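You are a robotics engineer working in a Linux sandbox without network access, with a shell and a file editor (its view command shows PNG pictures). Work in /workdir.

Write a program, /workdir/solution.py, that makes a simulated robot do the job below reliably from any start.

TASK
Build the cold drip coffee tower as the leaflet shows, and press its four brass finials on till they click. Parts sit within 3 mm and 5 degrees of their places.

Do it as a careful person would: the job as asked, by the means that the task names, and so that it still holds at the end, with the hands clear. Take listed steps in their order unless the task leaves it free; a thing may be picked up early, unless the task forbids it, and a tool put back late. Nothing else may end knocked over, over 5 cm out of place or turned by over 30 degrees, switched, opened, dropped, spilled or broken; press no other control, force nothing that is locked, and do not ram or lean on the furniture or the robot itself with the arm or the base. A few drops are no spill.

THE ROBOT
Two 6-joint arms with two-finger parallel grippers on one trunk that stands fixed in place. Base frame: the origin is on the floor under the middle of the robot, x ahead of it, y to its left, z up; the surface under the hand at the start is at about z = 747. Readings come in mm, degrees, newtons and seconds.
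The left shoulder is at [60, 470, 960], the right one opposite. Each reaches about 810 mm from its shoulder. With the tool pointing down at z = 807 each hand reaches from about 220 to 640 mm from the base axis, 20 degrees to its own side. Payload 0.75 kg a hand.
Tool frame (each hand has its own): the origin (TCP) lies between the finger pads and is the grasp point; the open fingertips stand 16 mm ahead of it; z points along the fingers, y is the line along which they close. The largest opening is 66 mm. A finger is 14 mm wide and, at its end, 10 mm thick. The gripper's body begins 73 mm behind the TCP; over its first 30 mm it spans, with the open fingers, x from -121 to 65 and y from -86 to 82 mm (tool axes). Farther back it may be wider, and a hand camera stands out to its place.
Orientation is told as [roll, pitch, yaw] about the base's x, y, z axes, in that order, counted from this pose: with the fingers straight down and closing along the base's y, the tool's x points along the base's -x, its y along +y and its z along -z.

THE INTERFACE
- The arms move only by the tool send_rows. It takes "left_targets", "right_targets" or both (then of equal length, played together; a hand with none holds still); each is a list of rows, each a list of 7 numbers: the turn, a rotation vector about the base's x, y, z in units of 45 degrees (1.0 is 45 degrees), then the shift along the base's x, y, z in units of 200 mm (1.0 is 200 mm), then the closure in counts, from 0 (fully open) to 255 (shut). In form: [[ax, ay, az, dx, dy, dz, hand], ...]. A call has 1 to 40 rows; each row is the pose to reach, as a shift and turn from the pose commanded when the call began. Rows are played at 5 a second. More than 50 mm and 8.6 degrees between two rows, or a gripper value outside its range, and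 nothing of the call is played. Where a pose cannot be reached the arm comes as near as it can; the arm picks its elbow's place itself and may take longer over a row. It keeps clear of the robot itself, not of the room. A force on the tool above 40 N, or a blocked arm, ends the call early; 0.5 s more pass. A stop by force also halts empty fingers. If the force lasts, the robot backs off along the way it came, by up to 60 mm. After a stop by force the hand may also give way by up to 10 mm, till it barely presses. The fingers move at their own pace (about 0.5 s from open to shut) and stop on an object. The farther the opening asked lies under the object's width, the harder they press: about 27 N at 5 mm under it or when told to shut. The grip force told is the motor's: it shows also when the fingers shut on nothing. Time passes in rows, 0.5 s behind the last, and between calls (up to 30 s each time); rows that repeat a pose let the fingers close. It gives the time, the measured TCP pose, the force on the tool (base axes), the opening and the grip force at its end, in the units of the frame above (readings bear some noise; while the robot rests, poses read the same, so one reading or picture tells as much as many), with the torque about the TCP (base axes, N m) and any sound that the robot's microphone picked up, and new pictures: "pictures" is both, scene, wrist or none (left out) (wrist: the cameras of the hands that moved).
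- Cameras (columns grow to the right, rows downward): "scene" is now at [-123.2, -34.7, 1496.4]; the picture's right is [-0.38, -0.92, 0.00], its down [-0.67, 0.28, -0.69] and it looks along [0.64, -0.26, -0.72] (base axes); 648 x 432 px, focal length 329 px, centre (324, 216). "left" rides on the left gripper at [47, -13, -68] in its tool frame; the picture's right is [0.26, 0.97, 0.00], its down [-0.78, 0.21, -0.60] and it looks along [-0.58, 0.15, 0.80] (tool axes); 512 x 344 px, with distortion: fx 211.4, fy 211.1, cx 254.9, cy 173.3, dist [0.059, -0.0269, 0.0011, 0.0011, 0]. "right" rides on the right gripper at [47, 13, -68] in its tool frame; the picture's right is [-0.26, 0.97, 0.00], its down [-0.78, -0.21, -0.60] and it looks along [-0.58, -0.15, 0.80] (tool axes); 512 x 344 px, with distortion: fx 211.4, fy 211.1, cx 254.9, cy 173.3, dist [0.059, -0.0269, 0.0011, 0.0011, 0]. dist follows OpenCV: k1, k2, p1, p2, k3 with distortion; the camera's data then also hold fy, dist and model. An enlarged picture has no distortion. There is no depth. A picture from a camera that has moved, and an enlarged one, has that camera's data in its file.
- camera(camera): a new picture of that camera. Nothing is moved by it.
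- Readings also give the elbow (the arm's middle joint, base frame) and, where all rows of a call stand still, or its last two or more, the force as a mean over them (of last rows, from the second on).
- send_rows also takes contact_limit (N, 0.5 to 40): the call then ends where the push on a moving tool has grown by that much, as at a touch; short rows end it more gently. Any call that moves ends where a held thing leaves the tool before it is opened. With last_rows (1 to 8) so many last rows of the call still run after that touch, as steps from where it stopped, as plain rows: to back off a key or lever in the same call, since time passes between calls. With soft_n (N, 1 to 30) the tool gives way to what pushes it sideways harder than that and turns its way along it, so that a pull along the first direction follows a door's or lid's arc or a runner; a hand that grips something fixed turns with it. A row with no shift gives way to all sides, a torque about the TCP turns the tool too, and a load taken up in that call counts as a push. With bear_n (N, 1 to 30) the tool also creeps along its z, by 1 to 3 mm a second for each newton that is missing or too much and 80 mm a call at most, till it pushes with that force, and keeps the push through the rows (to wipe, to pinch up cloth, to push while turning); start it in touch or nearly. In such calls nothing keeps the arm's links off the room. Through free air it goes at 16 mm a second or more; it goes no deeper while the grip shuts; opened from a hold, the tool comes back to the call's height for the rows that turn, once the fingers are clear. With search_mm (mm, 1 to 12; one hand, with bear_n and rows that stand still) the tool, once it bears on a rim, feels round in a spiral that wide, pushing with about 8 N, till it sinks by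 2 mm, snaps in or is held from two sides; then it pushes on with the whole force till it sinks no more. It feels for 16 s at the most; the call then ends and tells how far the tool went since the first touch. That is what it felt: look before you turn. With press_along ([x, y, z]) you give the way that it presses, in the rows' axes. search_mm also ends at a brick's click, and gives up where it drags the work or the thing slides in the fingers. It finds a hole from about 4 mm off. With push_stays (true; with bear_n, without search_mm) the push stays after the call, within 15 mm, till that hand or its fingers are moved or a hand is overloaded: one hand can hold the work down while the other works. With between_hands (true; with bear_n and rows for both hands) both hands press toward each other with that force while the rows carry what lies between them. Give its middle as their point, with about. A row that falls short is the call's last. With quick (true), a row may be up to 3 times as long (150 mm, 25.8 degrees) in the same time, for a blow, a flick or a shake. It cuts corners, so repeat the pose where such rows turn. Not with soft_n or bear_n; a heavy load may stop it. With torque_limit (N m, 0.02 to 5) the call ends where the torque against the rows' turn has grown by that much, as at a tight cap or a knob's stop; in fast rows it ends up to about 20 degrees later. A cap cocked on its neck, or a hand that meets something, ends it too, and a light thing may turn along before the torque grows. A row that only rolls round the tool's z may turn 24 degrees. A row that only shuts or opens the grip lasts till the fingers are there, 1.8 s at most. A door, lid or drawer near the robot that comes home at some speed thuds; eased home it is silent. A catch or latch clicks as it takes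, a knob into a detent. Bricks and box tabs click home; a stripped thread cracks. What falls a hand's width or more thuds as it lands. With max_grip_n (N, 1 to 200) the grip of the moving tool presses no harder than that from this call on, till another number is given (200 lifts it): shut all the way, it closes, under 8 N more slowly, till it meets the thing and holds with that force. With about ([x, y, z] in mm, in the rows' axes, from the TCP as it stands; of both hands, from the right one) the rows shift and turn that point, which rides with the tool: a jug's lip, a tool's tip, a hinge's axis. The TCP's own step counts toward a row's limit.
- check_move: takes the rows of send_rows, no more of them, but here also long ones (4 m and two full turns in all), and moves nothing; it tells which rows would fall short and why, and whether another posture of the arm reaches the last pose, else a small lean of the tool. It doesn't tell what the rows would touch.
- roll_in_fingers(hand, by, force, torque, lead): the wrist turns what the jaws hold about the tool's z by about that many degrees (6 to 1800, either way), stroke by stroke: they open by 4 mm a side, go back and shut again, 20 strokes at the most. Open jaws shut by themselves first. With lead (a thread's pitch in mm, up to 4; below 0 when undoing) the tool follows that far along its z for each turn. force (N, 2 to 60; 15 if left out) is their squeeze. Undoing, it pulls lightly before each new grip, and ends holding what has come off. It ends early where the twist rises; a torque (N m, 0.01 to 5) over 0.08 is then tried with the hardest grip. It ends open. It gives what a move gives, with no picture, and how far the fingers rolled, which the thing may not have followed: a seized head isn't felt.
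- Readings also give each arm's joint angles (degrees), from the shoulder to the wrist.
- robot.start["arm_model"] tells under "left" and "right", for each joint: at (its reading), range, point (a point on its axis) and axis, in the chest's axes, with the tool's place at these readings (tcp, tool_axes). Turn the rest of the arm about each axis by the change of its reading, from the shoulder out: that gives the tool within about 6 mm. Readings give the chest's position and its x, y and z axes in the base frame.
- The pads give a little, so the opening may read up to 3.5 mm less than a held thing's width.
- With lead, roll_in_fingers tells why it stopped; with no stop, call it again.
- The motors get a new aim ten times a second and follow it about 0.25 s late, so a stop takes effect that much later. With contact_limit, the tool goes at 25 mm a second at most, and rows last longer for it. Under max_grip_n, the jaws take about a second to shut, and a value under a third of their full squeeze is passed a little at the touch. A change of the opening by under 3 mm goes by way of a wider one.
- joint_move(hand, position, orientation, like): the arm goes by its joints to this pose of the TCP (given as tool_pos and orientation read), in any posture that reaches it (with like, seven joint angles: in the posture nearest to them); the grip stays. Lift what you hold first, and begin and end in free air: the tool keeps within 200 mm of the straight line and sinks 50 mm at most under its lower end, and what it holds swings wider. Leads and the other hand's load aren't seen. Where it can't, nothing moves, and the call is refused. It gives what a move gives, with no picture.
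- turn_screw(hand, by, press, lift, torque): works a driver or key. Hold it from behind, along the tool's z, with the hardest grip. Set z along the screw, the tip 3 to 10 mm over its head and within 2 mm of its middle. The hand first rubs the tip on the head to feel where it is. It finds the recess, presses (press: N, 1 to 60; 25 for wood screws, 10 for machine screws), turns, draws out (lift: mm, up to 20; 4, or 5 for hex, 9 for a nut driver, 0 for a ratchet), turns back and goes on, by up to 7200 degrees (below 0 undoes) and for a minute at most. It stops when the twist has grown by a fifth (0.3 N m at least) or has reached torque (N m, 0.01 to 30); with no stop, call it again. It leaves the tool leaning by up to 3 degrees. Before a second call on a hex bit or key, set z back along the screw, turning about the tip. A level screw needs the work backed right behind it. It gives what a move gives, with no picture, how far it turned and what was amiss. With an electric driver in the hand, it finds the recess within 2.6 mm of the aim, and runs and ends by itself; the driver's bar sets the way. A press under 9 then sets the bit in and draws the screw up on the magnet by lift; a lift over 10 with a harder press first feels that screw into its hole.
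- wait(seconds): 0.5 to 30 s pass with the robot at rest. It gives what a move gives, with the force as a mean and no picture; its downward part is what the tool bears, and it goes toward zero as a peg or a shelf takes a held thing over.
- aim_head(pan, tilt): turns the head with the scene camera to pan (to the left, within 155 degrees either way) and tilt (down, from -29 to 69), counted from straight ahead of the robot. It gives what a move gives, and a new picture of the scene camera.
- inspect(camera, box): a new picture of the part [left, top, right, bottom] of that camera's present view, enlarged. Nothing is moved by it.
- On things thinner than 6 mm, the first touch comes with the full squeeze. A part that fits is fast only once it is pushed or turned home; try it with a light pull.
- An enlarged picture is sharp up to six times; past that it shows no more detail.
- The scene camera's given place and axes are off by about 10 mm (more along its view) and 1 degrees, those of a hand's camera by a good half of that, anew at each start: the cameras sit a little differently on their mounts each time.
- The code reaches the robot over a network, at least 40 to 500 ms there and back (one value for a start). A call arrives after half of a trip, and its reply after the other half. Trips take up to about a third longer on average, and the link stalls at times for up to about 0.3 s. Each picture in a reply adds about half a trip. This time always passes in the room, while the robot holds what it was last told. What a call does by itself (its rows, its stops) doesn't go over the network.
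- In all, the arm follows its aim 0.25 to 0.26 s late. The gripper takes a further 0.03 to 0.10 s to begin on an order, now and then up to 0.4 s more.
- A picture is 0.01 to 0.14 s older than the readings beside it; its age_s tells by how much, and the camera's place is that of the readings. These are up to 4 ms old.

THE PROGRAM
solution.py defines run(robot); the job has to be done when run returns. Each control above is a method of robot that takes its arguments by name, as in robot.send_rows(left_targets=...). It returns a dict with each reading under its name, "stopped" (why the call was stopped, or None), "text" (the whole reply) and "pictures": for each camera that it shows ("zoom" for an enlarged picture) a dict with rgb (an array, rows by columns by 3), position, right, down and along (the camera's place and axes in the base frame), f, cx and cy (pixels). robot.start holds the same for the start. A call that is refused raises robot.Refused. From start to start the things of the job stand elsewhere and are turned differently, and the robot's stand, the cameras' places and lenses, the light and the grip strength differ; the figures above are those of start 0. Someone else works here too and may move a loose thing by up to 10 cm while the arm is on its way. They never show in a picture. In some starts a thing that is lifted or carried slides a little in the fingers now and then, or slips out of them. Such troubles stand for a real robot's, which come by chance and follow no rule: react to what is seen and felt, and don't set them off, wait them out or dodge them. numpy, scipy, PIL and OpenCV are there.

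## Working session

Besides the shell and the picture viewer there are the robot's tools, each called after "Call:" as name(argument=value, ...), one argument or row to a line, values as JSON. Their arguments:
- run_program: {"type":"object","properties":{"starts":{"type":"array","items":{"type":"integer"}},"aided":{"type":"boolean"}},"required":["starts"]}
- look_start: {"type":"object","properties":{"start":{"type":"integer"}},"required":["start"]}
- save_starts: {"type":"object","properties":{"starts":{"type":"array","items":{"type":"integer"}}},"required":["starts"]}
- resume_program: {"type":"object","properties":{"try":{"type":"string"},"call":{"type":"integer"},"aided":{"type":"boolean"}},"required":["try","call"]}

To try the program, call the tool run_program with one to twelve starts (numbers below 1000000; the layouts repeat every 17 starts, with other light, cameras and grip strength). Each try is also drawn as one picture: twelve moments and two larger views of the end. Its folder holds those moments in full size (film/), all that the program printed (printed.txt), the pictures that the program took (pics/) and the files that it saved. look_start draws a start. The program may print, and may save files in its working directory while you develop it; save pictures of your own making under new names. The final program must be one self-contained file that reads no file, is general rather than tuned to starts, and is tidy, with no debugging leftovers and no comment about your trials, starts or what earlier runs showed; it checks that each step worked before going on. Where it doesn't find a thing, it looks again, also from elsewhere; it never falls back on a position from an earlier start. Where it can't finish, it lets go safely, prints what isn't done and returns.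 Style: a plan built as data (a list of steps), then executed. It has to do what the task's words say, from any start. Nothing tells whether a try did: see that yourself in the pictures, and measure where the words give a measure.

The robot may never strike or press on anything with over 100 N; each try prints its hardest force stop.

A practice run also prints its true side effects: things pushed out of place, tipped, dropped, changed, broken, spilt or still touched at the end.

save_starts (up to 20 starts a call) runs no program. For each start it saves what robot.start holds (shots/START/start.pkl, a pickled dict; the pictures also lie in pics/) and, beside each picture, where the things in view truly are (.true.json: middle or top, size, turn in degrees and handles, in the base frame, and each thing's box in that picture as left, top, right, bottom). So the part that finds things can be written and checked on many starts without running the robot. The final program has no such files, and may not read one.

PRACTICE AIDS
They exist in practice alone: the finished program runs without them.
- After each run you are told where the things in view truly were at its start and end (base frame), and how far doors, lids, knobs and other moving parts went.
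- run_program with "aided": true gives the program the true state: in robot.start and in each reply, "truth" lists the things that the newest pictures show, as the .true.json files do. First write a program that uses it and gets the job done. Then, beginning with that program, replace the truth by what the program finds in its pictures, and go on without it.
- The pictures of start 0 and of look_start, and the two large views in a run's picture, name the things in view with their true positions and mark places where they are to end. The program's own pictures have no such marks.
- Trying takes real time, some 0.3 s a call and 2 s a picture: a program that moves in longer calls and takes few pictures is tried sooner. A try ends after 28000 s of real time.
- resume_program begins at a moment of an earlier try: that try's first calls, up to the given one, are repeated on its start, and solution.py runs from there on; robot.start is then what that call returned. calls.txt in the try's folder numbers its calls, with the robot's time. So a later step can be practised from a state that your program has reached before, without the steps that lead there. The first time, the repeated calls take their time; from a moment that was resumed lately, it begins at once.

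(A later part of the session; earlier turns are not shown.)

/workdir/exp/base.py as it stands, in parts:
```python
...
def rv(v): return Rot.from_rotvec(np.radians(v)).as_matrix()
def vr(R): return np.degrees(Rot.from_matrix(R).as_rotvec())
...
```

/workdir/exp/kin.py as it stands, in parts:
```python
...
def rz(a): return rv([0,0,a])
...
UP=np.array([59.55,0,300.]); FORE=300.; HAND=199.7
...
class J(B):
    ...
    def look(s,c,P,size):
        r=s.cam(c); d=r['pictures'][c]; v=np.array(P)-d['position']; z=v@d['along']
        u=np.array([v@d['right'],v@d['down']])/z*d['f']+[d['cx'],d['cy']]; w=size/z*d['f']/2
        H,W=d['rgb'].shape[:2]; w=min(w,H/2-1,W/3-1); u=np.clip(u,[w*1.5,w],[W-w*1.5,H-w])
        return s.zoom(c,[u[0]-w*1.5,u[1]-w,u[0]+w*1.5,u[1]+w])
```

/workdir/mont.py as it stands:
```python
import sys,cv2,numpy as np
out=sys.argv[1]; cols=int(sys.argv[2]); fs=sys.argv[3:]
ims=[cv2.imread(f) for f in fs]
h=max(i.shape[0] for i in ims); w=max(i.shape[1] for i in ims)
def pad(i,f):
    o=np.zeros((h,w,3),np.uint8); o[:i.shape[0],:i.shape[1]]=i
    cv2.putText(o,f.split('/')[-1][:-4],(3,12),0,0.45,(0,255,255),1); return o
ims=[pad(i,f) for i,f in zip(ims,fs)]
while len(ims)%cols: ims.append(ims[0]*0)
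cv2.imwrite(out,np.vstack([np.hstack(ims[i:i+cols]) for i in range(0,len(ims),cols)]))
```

View /workdir/pics/a.png

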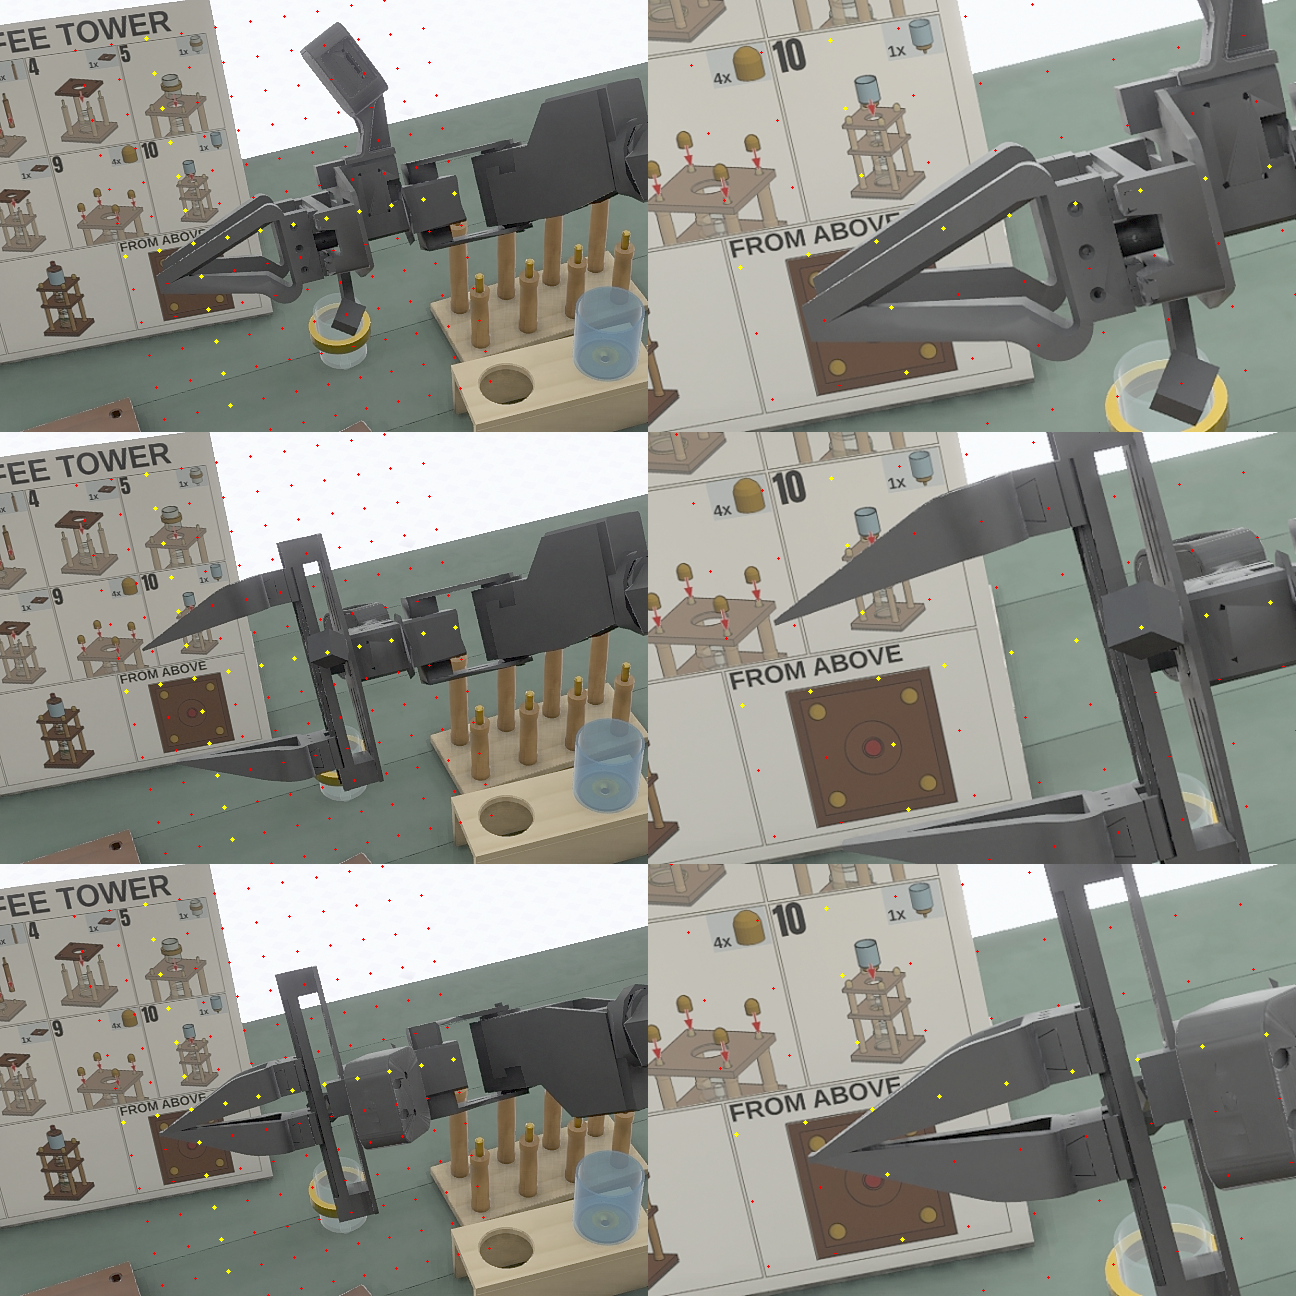

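```bash
cd /workdir
cat > exp/vis.py <<'E'
class View:
    def __init__(s,d):
        s.rgb=d['rgb']; s.C=np.array(d['position'],float)
        R=np.array([d['right'],d['down'],d['along']],float); u,_,v=np.linalg.svd(R); s.R=u@v
        s.f=np.array([d['f'],d.get('fy',d['f'])]); s.c=np.array([d['cx'],d['cy']])-0.5; s.dist=d.get('dist')
        s.size=np.array(s.rgb.shape[1::-1])
        a=cv2.GaussianBlur(s.rgb.astype(np.float32),(0,0),0.7); L=np.log(a+20)*60
        m=L.mean(2); s.img=np.dstack([m,(L[...,0]-L[...,1])*1.5,(L[...,1]-L[...,2])*1.2])
    def px(s,X,C=None,R=None):
        v=(X-(s.C if C is None else C))@(s.R if R is None else R).T
        u=v[...,:2]/np.maximum(v[...,2:],1e-3)
        if s.dist is not None:
            k1,k2,p1,p2,k3=s.dist; u=np.clip(u,-1.6,1.6); x,y=u[...,0],u[...,1]; r=x*x+y*y; k=1+k1*r+k2*r*r
            u=np.stack([x*k+2*p1*x*y+p2*(r+2*x*x),y*k+p1*(r+2*y*y)+2*p2*x*y],-1)
        return u*s.f+s.c
    def edges(s,u,n,reach):
        t=np.arange(-reach-1,reach+1.01,0.5); tan=n[:,::-1]*[1,-1]; prof=0
        for k in (-1,0,1):
            g=(u[:,None]+tan[:,None]*k+n[:,None]*t[None,:,None]).astype(np.float32)
            prof=prof+cv2.remap(s.img,g[...,0],g[...,1],cv2.INTER_LINEAR,borderMode=cv2.BORDER_REPLICATE)/3
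        g=np.linalg.norm(prof[:,2:]-prof[:,:-2],axis=2); t=t[1:-1]
        pk=(g[:,1:-1]>=g[:,2:])&(g[:,1:-1]>g[:,:-2])
        sc=pk*np.minimum(g[:,1:-1],8+0.2*g[:,1:-1])*np.exp(-0.5*(t[1:-1]/(0.6*reach))**2)
        i=sc.argmax(1)+1; k=np.arange(len(u)); a,b,c=g[k,i-1],g[k,i],g[k,i+1]
        off=t[i]+0.25*(a-c)/np.minimum(a-2*b+c,-1e-6)
        return off, np.where(sc.max(1)>0,np.clip((b-1)/4,0,1),0)
    def shift(s,u,n,reach):
        if not hasattr(s,'gx'):
            a=cv2.GaussianBlur(s.img,(0,0),1.0); s.gx=cv2.Sobel(a,-1,1,0)/8; s.gy=cv2.Sobel(a,-1,0,1)/8
        d=np.arange(-reach,reach+1,1 if reach<20 else 2); sc=np.zeros((len(d),len(d)))
        for p,m in zip(np.round(u).astype(int),n):
            ix=np.ix_(np.clip(p[1]+d,0,s.size[1]-1),np.clip(p[0]+d,0,s.size[0]-1))
            gx,gy=s.gx[ix],s.gy[ix]
            sc+=np.clip(np.linalg.norm(gx*m[0]+gy*m[1],axis=2)-np.linalg.norm(gx*m[1]-gy*m[0],axis=2),-1,4)
        i,j=np.unravel_index(sc.argmax(),sc.shape); return np.array([d[j],d[i]]),sc.max()/len(u)
def rim(c,r,z,n1,n2,at=(0,0),N=24,both=False):
    a=np.arange(N)*2*np.pi/N; e=np.stack([np.cos(a),np.sin(a),0*a],1); P=e*r+[at[0],at[1],z]; v=c-P; v/=np.linalg.norm(v,axis=1)[:,None]
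    f=[(v*(e*n[0]+[0,0,n[1]])).sum(1)>0.08 for n in (n1,n2)]
    return P,np.stack([-e[:,1],e[:,0],0*a],1),(f[0]&f[1]) if both else (f[0]|f[1])
def side(c,r0,z0,r1,z1,at=(0,0),N=5):
    d=c[:2]-at; rho=np.hypot(*d); k=(r0+(r1-r0)/(z1-z0)*(c[2]-z0))/rho; ok=abs(k)<1; w=np.arccos(np.clip(k,-1,1)); t=(np.arange(N)+.5)/N; P=[];T=[]
    for a in np.arctan2(d[1],d[0])+np.array([w,-w]):
        e=np.array([np.cos(a),np.sin(a),0]); A=e*r0+[at[0],at[1],z0]; Bq=e*r1+[at[0],at[1],z1]
        P.append(A+t[:,None]*(Bq-A)); T.append(np.tile((Bq-A)/np.linalg.norm(Bq-A),(N,1)))
    return np.vstack(P),np.vstack(T),np.full(2*N,ok)
def square(c,h,z,face,N=12):
    P=[];T=[];V=[]
    for e in np.array([[1,0,0],[0,1,0],[-1,0,0],[0,-1,0.]]):
        t=np.array([-e[1],e[0],0]); p=e*h+[0,0,z]+np.linspace(-.92,.92,N)[:,None]*h*t
        P.append(p);T.append(np.tile(t,(N,1))); front=(c-p)@e>0; V.append({'all':front|~front,'front':front,'back':~front}[face])
    return np.vstack(P),np.vstack(T),np.concatenate(V)
def cat(L): return tuple(np.concatenate(x) for x in zip(*L))
OUT,UPN,DN,IN=(1,0),(0,1),(0,-1),(-1,0)
def corners(h): return [(h,h),(-h,h),(-h,-h),(h,-h)]
def pin(c,g,z0,z1,at=(0,0)):
    return [side(c,g['pr'],z0+1,g['pr'],z1-1.5,at,4),rim(c,g['pr'],z0,OUT,OUT,at,12)]+[farrim(c,g['pr']-g['pc'],z1,at,12)]
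def farrim(c,r,z,at=(0,0),N=24):
    P,T,V=rim(c,r,z,OUT,OUT,at,N); return P,T,~V
def m_base(c,g):
    L=[square(c,g['bw'],g['bz'],'back'),square(c,g['bw2'],0,'front'),rim(c,g['ro'],g['rz'],UPN,UPN,N=40),rim(c,g['ri'],g['rz'],UPN,UPN,N=40),rim(c,g['ro'],g['bz2'],OUT,OUT,N=40)]
    for at in corners(g['ps']): L+=pin(c,g,g['bz2'],g['pz'],at)
    return cat(L)
def m_plate(c,g):
    L=[square(c,g['w'],10,'all'),square(c,g['w'],0,'front'),rim(c,g['ho'],10,UPN,UPN,N=32),rim(c,g['hi'],10-(g['ho']-g['hi']),IN,IN,N=32)]
    for at in corners(g['ps']): L+=[rim(c,g['so'],10,UPN,UPN,at,12),rim(c,g['si'],10-(g['so']-g['si']),IN,IN,at,12)]
    return cat(L)
def m_pillar(k):
    def f(c,g):
        H=g[k]; T=g[k+'t']
        return cat([side(c,g['sr'],3,g['sr'],H-14,N=8),side(c,g['cr'],H-6,g['cr'],H-1,N=2),rim(c,g['sr'],0,OUT,OUT),rim(c,g['cr'],H,OUT,OUT)]+pin(c,g,H,T))
    return f
def m_carafe(c,g): return cat([rim(c,g['k_r'],g['k_z0'],OUT,OUT,N=40),rim(c,g['k_r'],g['k_z1'],OUT,OUT,N=40),rim(c,g['k_b'],0.5,OUT,OUT,N=40),side(c,g['k_b'],3,g['k_b'],28),rim(c,g['k_t'],g['k_h'],UPN,UPN,N=40)])
def m_chamber(c,g): return cat([rim(c,g['c_r'],g['c_z0'],OUT,OUT,N=40),rim(c,g['c_r'],g['c_z1'],OUT,UPN,N=40),side(c,g['c_r'],g['c_z0'],g['c_r'],g['c_z1'],N=3),rim(c,g['c_b'],g['c_h'],UPN,UPN,N=40),side(c,g['c_b'],g['c_z1']+8,g['c_b'],g['c_h']),rim(c,g['c_b'],g['c_z'],OUT,OUT,N=40),side(c,g['c_b'],g['c_z'],g['c_b'],g['c_z']+10,N=3),side(c,g['c_s'],0,g['c_s'],5,N=2)])
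def m_filter(c,g): return cat([rim(c,g['f_r'],0,OUT,OUT,N=32),rim(c,g['f_r'],g['f_z'],OUT,UPN,N=32),side(c,g['f_k'],g['f_z1'],g['f_k'],g['f_h']-1),rim(c,g['f_k'],g['f_z1'],OUT,OUT),farrim(c,g['f_k']-.5,g['f_h']),side(c,g['f_s'],8,g['f_s'],25)])
def m_jar(c,g): return cat([rim(c,g['j_r'],g['j_h'],UPN,UPN,N=40),rim(c,g['j_r'],g['j_z'],OUT,OUT,N=40),side(c,g['j_r'],g['j_z'],g['j_r'],g['j_h'],N=10)])
def m_lid(c,g): return cat([rim(c,g['l_r'],g['l_z0'],OUT,OUT,N=40),rim(c,g['l_r'],g['l_z1'],OUT,UPN,N=40),rim(c,g['l_k'],g['l_h'],OUT,UPN),rim(c,g['l_k'],g['l_z1'],OUT,OUT),side(c,g['l_k'],g['l_z1'],g['l_k'],g['l_h']),rim(c,g['l_o'],g['l_h'],UPN,UPN,N=12)])
def m_needle(c,g): return cat([rim(c,g['n_r'],g['n_z'],OUT,OUT),farrim(c,g['n_r']-.5,g['n_h']),side(c,g['n_r'],g['n_z'],g['n_r'],g['n_h']-1),side(c,g['n_s'],48,g['n_s'],g['n_z']-12,N=10)])
def m_finial(c,g):
    r=g['i_r']; z=g['i_z']; h=g['i_h']-z; A=np.radians([0,20,40,60,80])
    return cat([rim(c,r,0,OUT,OUT),side(c,r,1,r,z)]+[side(c,r*np.cos(a),z+h*np.sin(a),r*np.cos(b),z+h*np.sin(b),N=2) for a,b in zip(A,A[1:])])
G=dict(pr=4,pc=.5,bw=73,bz=19,bw2=75,bz2=20,ro=35,ri=31,rz=24,ps=50,pz=36,w=63,ho=24,hi=22.5,so=6.5,si=5,sr=8.5,cr=9.5,L=110,Lt=132,S=68,St=85,
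 k_r=29,k_z0=32,k_z1=40,k_b=28.5,k_t=23,k_h=65,c_r=28,c_z0=42,c_z1=52,c_b=21,c_h=74,c_z=14,c_s=5,f_r=18,f_z=4,f_k=6,f_z1=33,f_h=47,f_s=2.5,j_r=29,j_h=92,j_z=22,l_r=29,l_z0=6,l_z1=12,l_k=11,l_h=26,l_o=5,n_r=8,n_z=115,n_h=129,n_s=2.5,i_r=9.5,i_z=13,i_h=22)
def world(o,C,g,C0=None):
    m,p,yaw=o; R=rz(yaw); P,T,V=m((C-p)@R,g); return P@R.T+p,T@R.T,V
def prj(v,P,T,V):
    u=v.px(P); t=v.px(P+T*0.2)-u; n=t[:,::-1]*[1,-1]/(np.linalg.norm(t,axis=1)[:,None]+1e-9)
    return u,n,V&(u>3).all(1)&(u<v.size-4).all(1)&((P-v.C)@v.R[2]>10)
def turn_by(v,u,d):
    a=np.append((u-v.c)/v.f,1); b=np.append((u+d-v.c)/v.f,1); w=np.cross(a,b)/np.linalg.norm(a)/np.linalg.norm(b); v.R=rv(np.degrees(w))@v.R
def draw(v,objs,g,k=1):
    im=cv2.resize(v.rgb[:,:,::-1],None,fx=k,fy=k,interpolation=cv2.INTER_CUBIC)
    for o in objs:
        u,n,V=prj(v,*world(o,v.C,g))
        for p in u[V]: cv2.circle(im,tuple(int(x) for x in ((p+.5)*k-.5)*16),12,(0,0,255),-1,cv2.LINE_AA,4)
    return im
E
cat > /tmp/t.py <<'E'
for f in ('base','kin','vis'): exec(open(f'exp/{f}.py').read())
from scipy.optimize import least_squares
L=pickle.load(open('runs/006_start0/log.pkl','rb'))
Z=[View(e[3]['pictures']['zoom']) for e in L if e[0]=='zoom']
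A=np.array
O={'base':[m_base,A([418,-111,747.]),102],'p1':[m_plate,A([385,72,761.]),-88],'p2':[m_plate,A([545,78,761.]),-88],'carafe':[m_carafe,A([298,-554,747.]),0],'chamber':[m_chamber,A([592,-178,747.]),0],
'filter':[m_filter,A([325,-326,747.]),0],'jar':[m_jar,A([454,-379,773.]),0],'lid':[m_lid,A([513,-564,747.]),0]}
for i in range(4):
    O[f'L{i}']=[m_pillar('L'),A([614+.3*i,-304-50*i,757.]),0]; O[f'S{i}']=[m_pillar('S'),A([562+.3*i,-305-50*i,757.]),0]
S=Z[14:]
names=[['base'],['p1'],['p2'],['carafe'],['chamber'],['filter'],['jar'],['lid'],['L0','L1','S0','S1'],['L2','L3','S2','S3']]
D=[]
for v,ns in zip(S,names):
    P,T,V=cat([world(O[n],v.C,G) for n in ns]); u,n,V=prj(v,P,T,V); d,sc=v.shift(u[V],n[V],70); print(ns,d,sc); D.append((v,P[V].mean(0),v.px(P[V].mean(0))+d))
s=least_squares(lambda x:np.concatenate([v.px(P,v.C+x[:3],v.R@rv(x[3:]))-u for v,P,u in D]),np.zeros(6),loss='cauchy',f_scale=2); print(s.x,s.fun)
for v in S: v.C=v.C+s.x[:3]; v.R=v.R@rv(s.x[3:])
ims=[draw(v,O.values(),G) for v in S]
cv2.imwrite('pics/a.png',np.vstack([np.hstack([ims[j] for j in i]) for i in [(0,1),(3,4),(5,6),(7,8)]]))
pickle.dump(s.x,open('/tmp/sx.pkl','wb'))
E
python3 /tmp/t.py
```

```text
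['base'] [12 18] 2.782157272722258
['p1'] [ 8 24] 2.8401407603593523
['p2'] [ 6 24] 2.845660340868284
['carafe'] [16  4] 2.4515649568254236
['chamber'] [ 4 12] 2.569521529072373
['filter'] [14 10] 3.532383002241337
['jar'] [10 10] 2.6790590435343624
['lid'] [8 6] 3.366809520672426
['L0', 'L1', 'S0', 'S1'] [ 6 16] 3.267278571716651
['L2', 'L3', 'S2', 'S3'] [ 6 14] 3.039913865584425
[ 1.34  5.95 -8.29 -0.11  0.86  0.64] [-1.53  0.01  0.74 -1.07 -0.57  0.89 -0.31 -0.18  2.2   6.94  0.81  0.87 -0.32 -0.07  0.17  2.97 -0.04 -1.22 -0.39 -1.4 ]
```

View /workdir/pics/a.png

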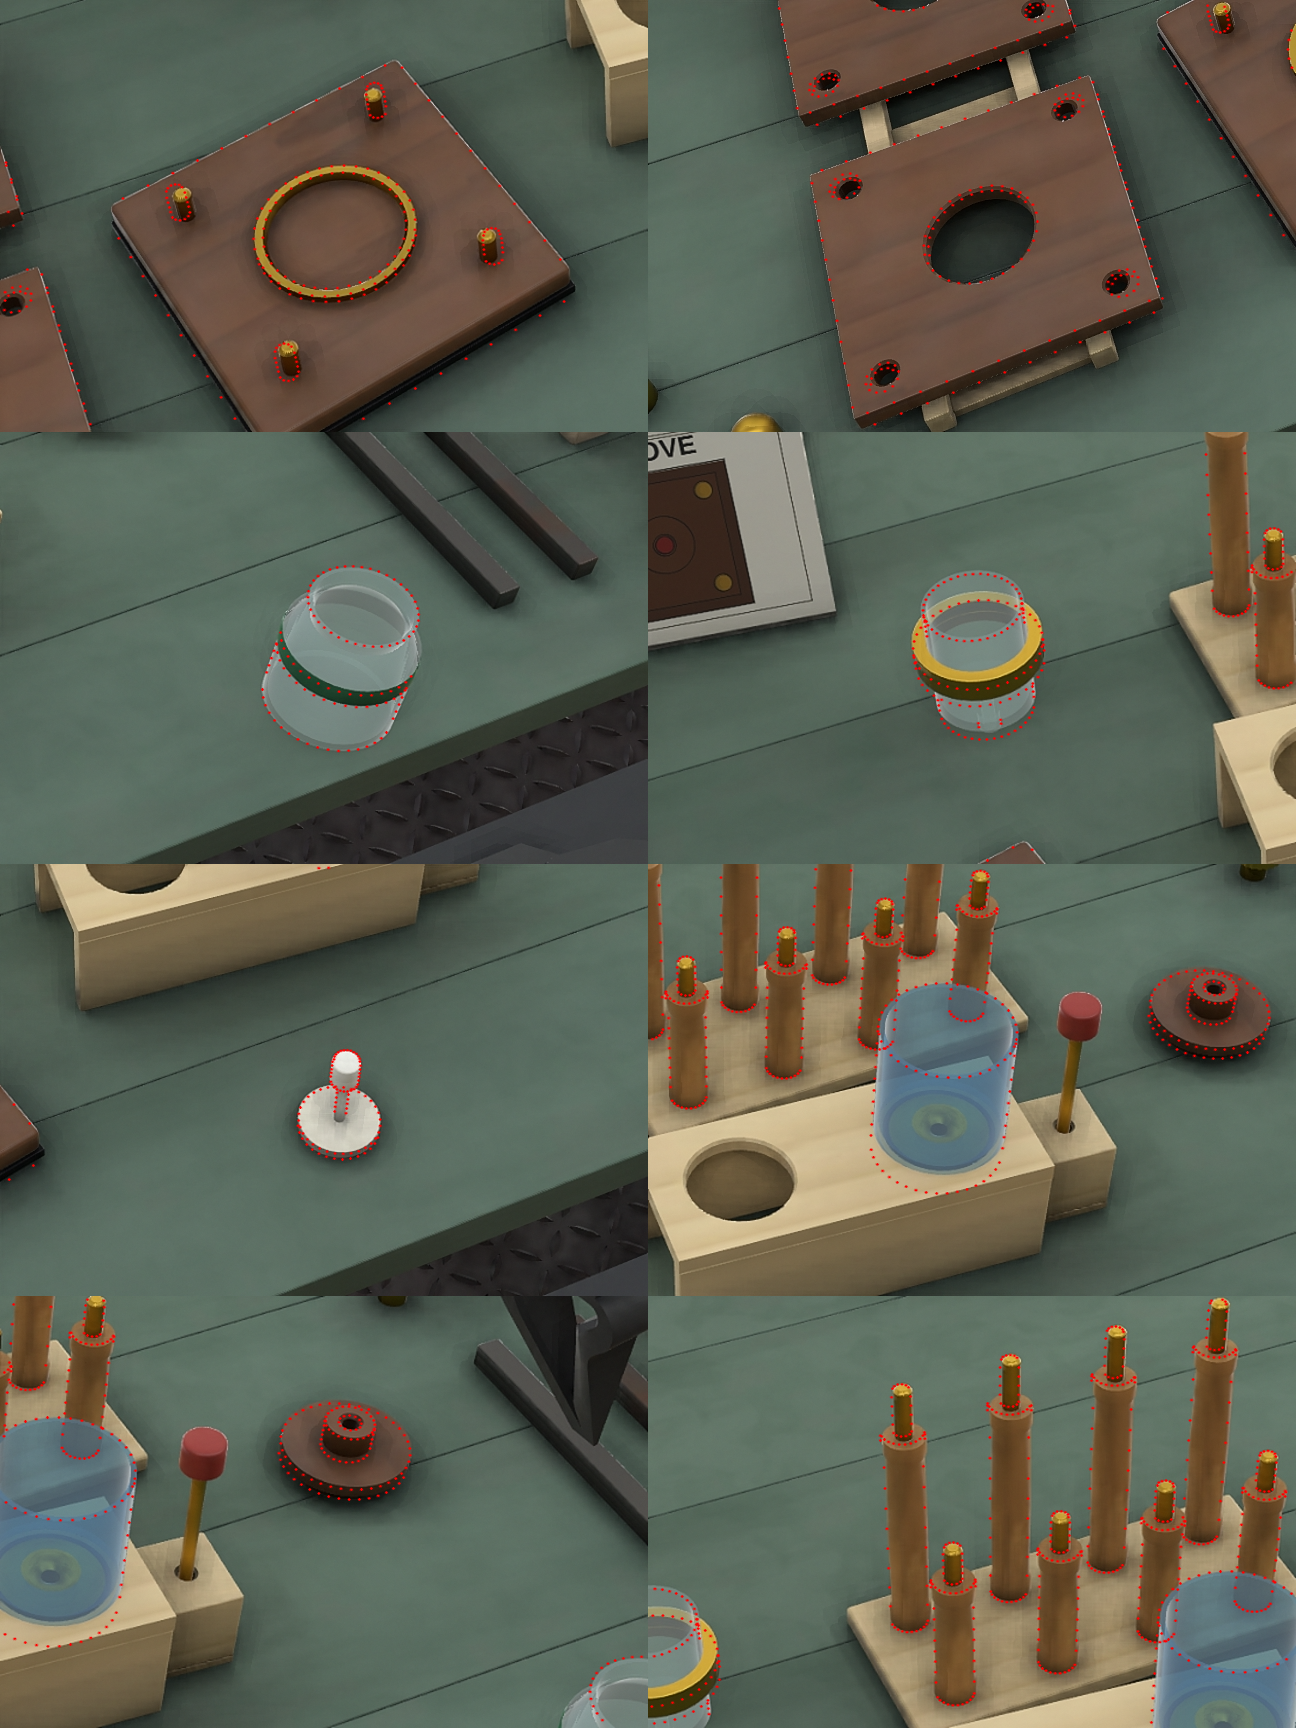

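```bash
cd /workdir; cat >> exp/vis.py <<'E'
def gn_cam(v,objs,g,reaches,prior=(20,5)):
    C0,R0_=v.C.copy(),v.R.copy()
    for reach in reaches:
        P,T,V=cat([world(o,v.C,g) for o in objs]); u,n,V=prj(v,P,T,V); P,u,n=P[V],u[V],n[V]
        if len(P)<8: return 0
        off,w=v.edges(u,n,reach); tg=u+n*off[:,None]
        for it in range(3):
            f=lambda x:((v.px(P,v.C+x[:3],v.R@rv(x[3:]).T)-tg)*n).sum(1)
            r=f(np.zeros(6)); Jm=np.stack([(f(e*1e-3)-r)/1e-3 for e in np.eye(6)],1); W=w/(1+(r/(reach*.3))**2)
            pr=np.repeat(1/np.array(prior)**2,3)*reach; x0=np.r_[v.C-C0,vr(v.R.T@R0_)]
            x=-np.linalg.solve(Jm.T@(Jm*W[:,None])+np.diag(pr),Jm.T@(W*r)+pr*x0); v.C=v.C+x[:3]; v.R=v.R@rv(x[3:]).T
    return (w*np.exp(-r*r/2)).mean()
def register(v,objs,g,reach=70,tries=10,seed=0):
    rg=np.random.default_rng(seed); C,R=v.C,v.R; best=(-1,)
    for k in range(tries):
        v.C=C+rg.normal(size=3)*7*(k>0); v.R=R@rv(rg.normal(size=3)*2*(k>0))
        u,n,V=prj(v,*cat([world(o,v.C,g) for o in objs])); 
        if V.sum()<5: continue
        i=np.flatnonzero(V)[::max(1,V.sum()//120)]; d,sc=v.shift(u[i],n[i],reach); turn_by(v,u[V].mean(0),d)
        s=gn_cam(v,objs,g,[12,8,8,5,5,3,3])
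        if s>best[0]: best=(s,v.C,v.R)
    v.C,v.R=best[1:]; return best[0]
E
cat > /tmp/t.py <<'E'
for f in ('base','kin','vis'): exec(open(f'exp/{f}.py').read())
L=pickle.load(open('runs/006_start0/log.pkl','rb'))
Z=[View(e[3]['pictures']['zoom']) for e in L if e[0]=='zoom']
A=np.array
G.update(j_z=34,bw=74,bw2=74,ps=49,c_z0=38,c_z1=48,c_z=16,k_z0=31,k_z1=37,l_z0=7,l_z1=13,L=110,S=68)
O={'base':[m_base,A([418,-111,747.]),102],'p1':[m_plate,A([385,72,761.]),-88],'p2':[m_plate,A([545,78,761.]),-88],'carafe':[m_carafe,A([298,-554,747.]),0],'chamber':[m_chamber,A([592,-178,747.]),0],
'filter':[m_filter,A([325,-326,747.]),0],'jar':[m_jar,A([454,-379,773.]),0],'lid':[m_lid,A([513,-564,747.]),0]}
for i in range(4):
    O[f'L{i}']=[m_pillar('L'),A([614+.3*i,-304-50*i,757.]),0]; O[f'S{i}']=[m_pillar('S'),A([562+.3*i,-305-50*i,757.]),0]
sx=pickle.load(open('/tmp/sx.pkl','rb'))
for v in Z[14:]: v.C=v.C+sx[:3]; v.R=v.R@rv(sx[3:])
def hit(v,u,z): d=np.append((A(u)-v.c)/v.f,1)@v.R; return v.C+d*(z-v.C[2])/d[2]
n0=hit(Z[21],(187,217),800)
for z in (790,800,807): print(z,hit(Z[21],(187,213+0),z))
v=Z[24]; 
br=((v.rgb[...,0].astype(int)-v.rgb[...,2])>25)&((v.rgb[...,1].astype(int)-v.rgb[...,2])>25)
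n,lab,st,ce=cv2.connectedComponentsWithStats(br.astype(np.uint8)); F=[hit(v,c,757) for s,c in zip(st[1:],ce[1:]) if s[4]>500]; print(F)
ims=[]
for v,ns in zip(Z,[['jar'],['L1','L2','S1','S2','S3'],['S1','S2','S3'],['lid'],['carafe'],['filter'],['chamber'],['base'],['base'],['p1'],['p1'],['p2']]):
    C,R=v.C,v.R; s=register(v,[O[n] for n in ns],G); print(ns,round(s,2),v.C-C,vr(v.R.T@R)); ims.append(draw(v,[O[n] for n in ns],G))
cv2.imwrite('pics/a.png',np.vstack([np.hstack(ims[i:i+3]) for i in range(0,12,3)]))
pickle.dump([(v.C,v.R) for v in Z],open('/tmp/poses.pkl','wb'))
E
time python3 /tmp/t.py
```

```text
790 [ 478.65 -458.65  790.  ]
800 [ 470.05 -452.49  800.  ]
807 [ 464.02 -448.18  807.  ]
[array([429.71, 246.95, 757.  ]), array([377.65, 221.65, 757.  ]), array([335.48, 173.94, 757.  ]), array([333.33, 219.93, 757.  ])]
['jar'] 0.82 [-2.34  4.2   2.83] [-4.82  1.82  1.8 ]
['L1', 'L2', 'S1', 'S2', 'S3'] 0.27 [-10.28  -0.41  -1.78] [-2.41 -0.24  0.28]
['S1', 'S2', 'S3'] 0.42 [4.64 5.51 3.78] [-4.64  1.96 -0.56]
['lid'] 0.83 [0.55 4.07 3.  ] [-2.96  3.08  3.11]
['carafe'] 0.59 [-8.38  8.19 -2.48] [-4.27  0.16  1.53]
['filter'] 0.69 [-0.62  5.43  7.19] [-4.88  2.8   0.19]
['chamber'] 0.38 [ -9.98   2.98 -15.83] [-1.62 -3.62  0.35]
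['base'] 0.52 [-2.7   2.15  4.53] [-4.11 -0.4  -0.  ]
['base'] 0.61 [-3.27  2.88  4.14] [-3.97 -0.46 -0.53]
['p1'] 0.67 [-7.78  7.14  2.4 ] [-2.32 -2.21 -1.53]
['p1'] 0.54 [-9.24  2.45  4.92] [-1.3  -1.87 -0.04]
['p2'] 0.68 [-5.81  7.73  2.11] [-1.65 -1.62 -1.35]
real	0m29.422s
user	0m14.184s
sys	0m13.754s
```

View /workdir/pics/a.png

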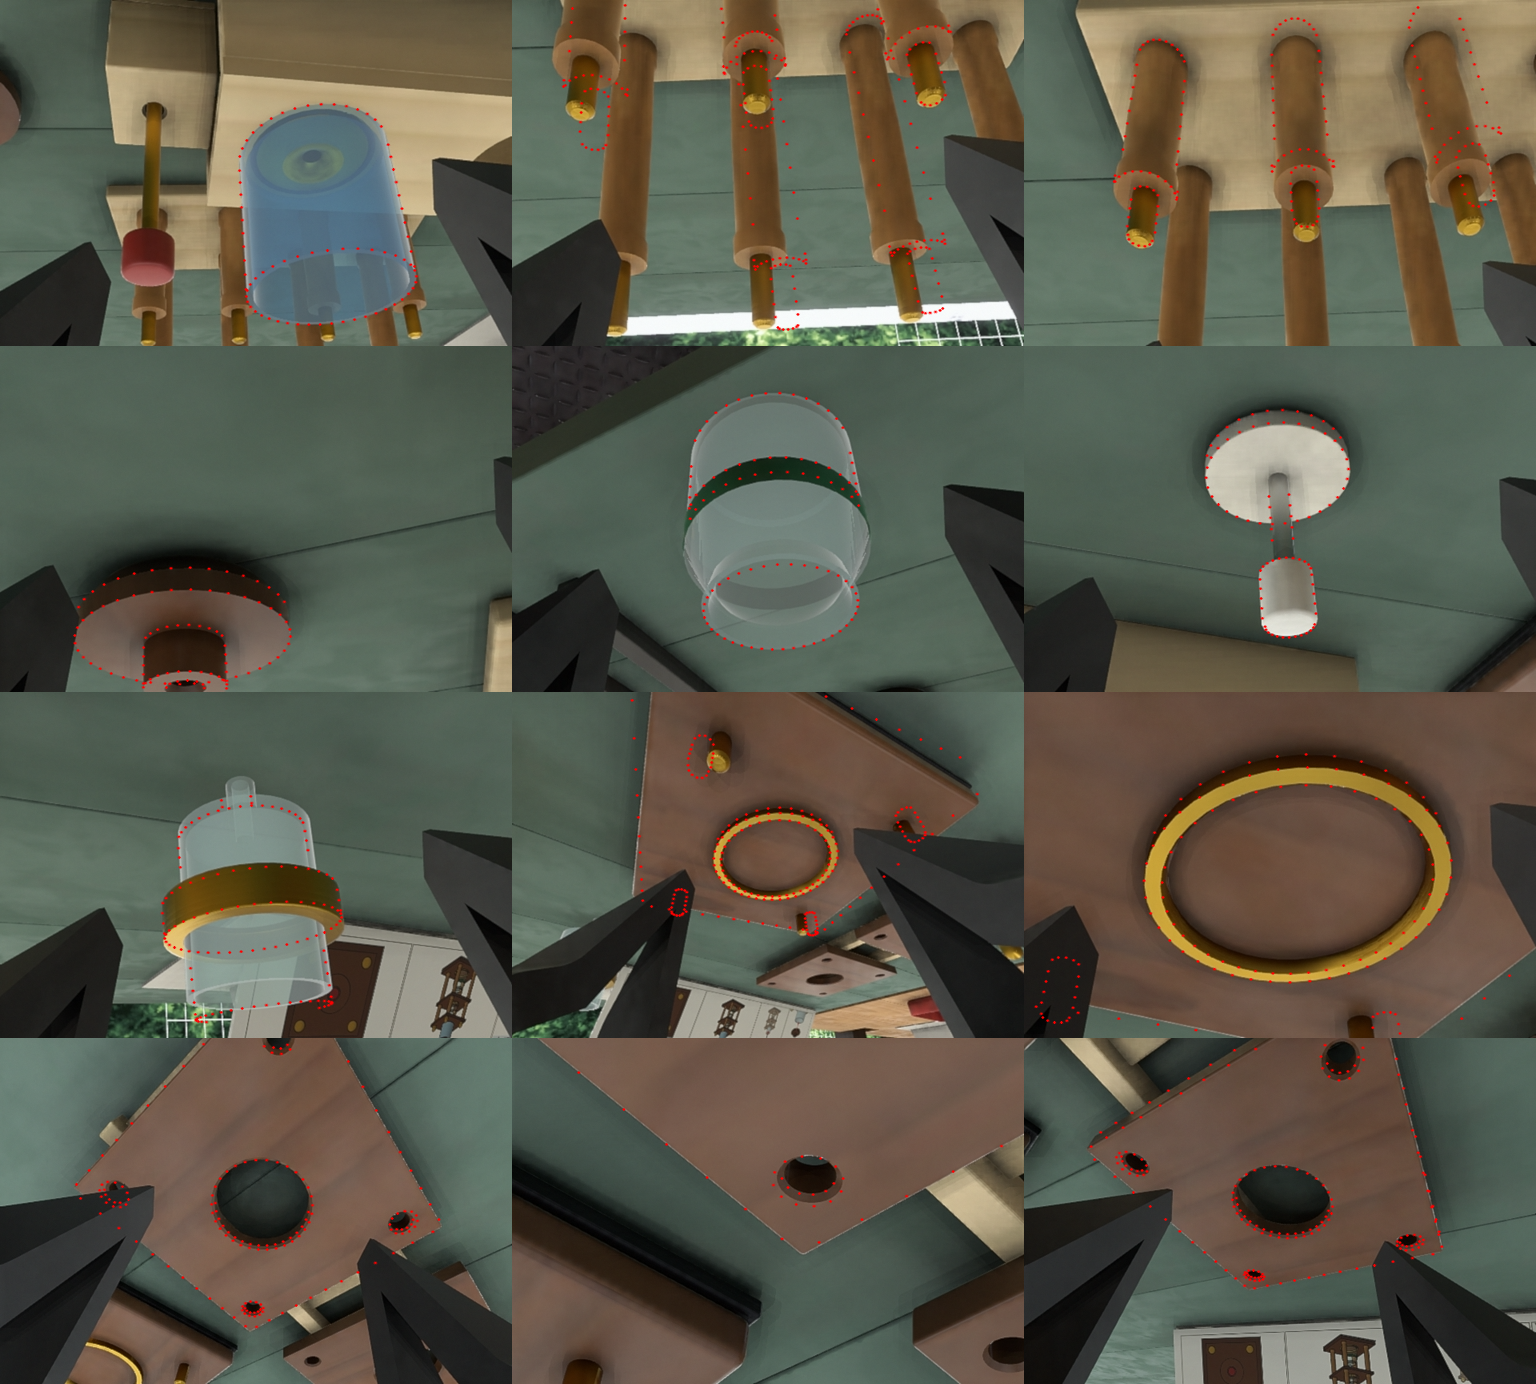

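```bash
cd /workdir; export OMP_NUM_THREADS=1 OPENBLAS_NUM_THREADS=1; cat > /tmp/t2.py <<'E'
src=open('/tmp/t.py').read().split('ims=[]')[0]; exec(src)
cv2.setNumThreads(1)
G.update(ps=49,c_r=28,c_b=22,k_z1=40,k_z0=31,n_h=122,n_z=108)
O['needle']=[m_needle,A([470,-452.5,752.]),0]
for i,p in enumerate(F): O[f'F{i}']=[m_finial,A([p[0],p[1],747.]),0]
NS=[['jar','needle'],['L1','L2','S1','S2','S3'],['S1','S2','S3'],['lid'],['carafe'],['filter'],['chamber'],['base'],['base'],['p1'],['p1'],['p2'],['p2'],['F1','F2','F3','p1'],['base'],['p1'],['p2'],['carafe'],['chamber'],['filter'],['jar','needle'],['lid','needle'],['L0','L1','S0','S1'],['L2','L3','S2','S3'],['F0','F1','F2','F3']]
print(hit(Z[21],(187,213),800), [hit(Z[21],(203,147),z) for z in (860,870,880)], [hit(Z[20],(417,262),z) for z in (790,800)])
for i in [1,2,6,7,13]:
    v=Z[i]; C,R=v.C,v.R; ns=NS[i]
    if i<9: v.C=C+[-2,4,3]; v.R=R@rv([-4.3,1.8,1.8]).T
    else: v.C=C+[-7,7,2]; v.R=R@rv([-2,-2,-1.5]).T
    s=register(v,[O[n] for n in ns if n[0]!='F'],G,tries=30,reach=40); print(ns,round(s,2),v.C-C,vr(v.R.T@R))
PS=pickle.load(open('/tmp/poses.pkl','rb'))
for i in [0,3,4,5,9,11]: Z[i].C,Z[i].R=PS[i]
for a,b in [(2,1),(8,7),(10,9),(12,11)]: Z[a].C,Z[a].R=Z[b].C,Z[b].R
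pickle.dump([(v.C,v.R) for v in Z],open('/tmp/poses2.pkl','wb'))
ims=[draw(Z[i],[O[n] for n in NS[i]],G) for i in [0,1,2,6,7,13]]
cv2.imwrite('pics/a.png',np.vstack([np.hstack(ims[i:i+3]) for i in range(0,6,3)]))
E
time python3 /tmp/t2.py
```

```text
790 [ 478.65 -458.65  790.  ]
800 [ 470.05 -452.49  800.  ]
807 [ 464.02 -448.18  807.  ]
[array([429.71, 246.95, 757.  ]), array([377.65, 221.65, 757.  ]), array([335.48, 173.94, 757.  ]), array([333.33, 219.93, 757.  ])]
[ 470.05 -452.49  800.  ] [array([ 448.44, -439.83,  860.  ]), array([ 439.36, -433.28,  870.  ]), array([ 430.28, -426.74,  880.  ])] [array([ 445.42, -440.03,  790.  ]), array([ 437.29, -434.14,  800.  ])]
['L1', 'L2', 'S1', 'S2', 'S3'] 0.58 [-1.2  -6.76  3.84] [-4.82  1.56  6.05]
['S1', 'S2', 'S3'] 0.75 [-1.08 -5.77  3.82] [-4.81  1.62  5.5 ]
['chamber'] 0.41 [-3.95  5.29 -6.91] [-5.03  0.29  1.06]
['base'] 0.61 [ 2.59 -5.76  7.14] [-4.85 -0.63  5.82]
['F1', 'F2', 'F3', 'p1'] 0.8 [-3.23  8.29  4.12] [-0.8  -0.95 -0.83]
real	0m18.153s
user	0m12.142s
sys	0m5.739s
```

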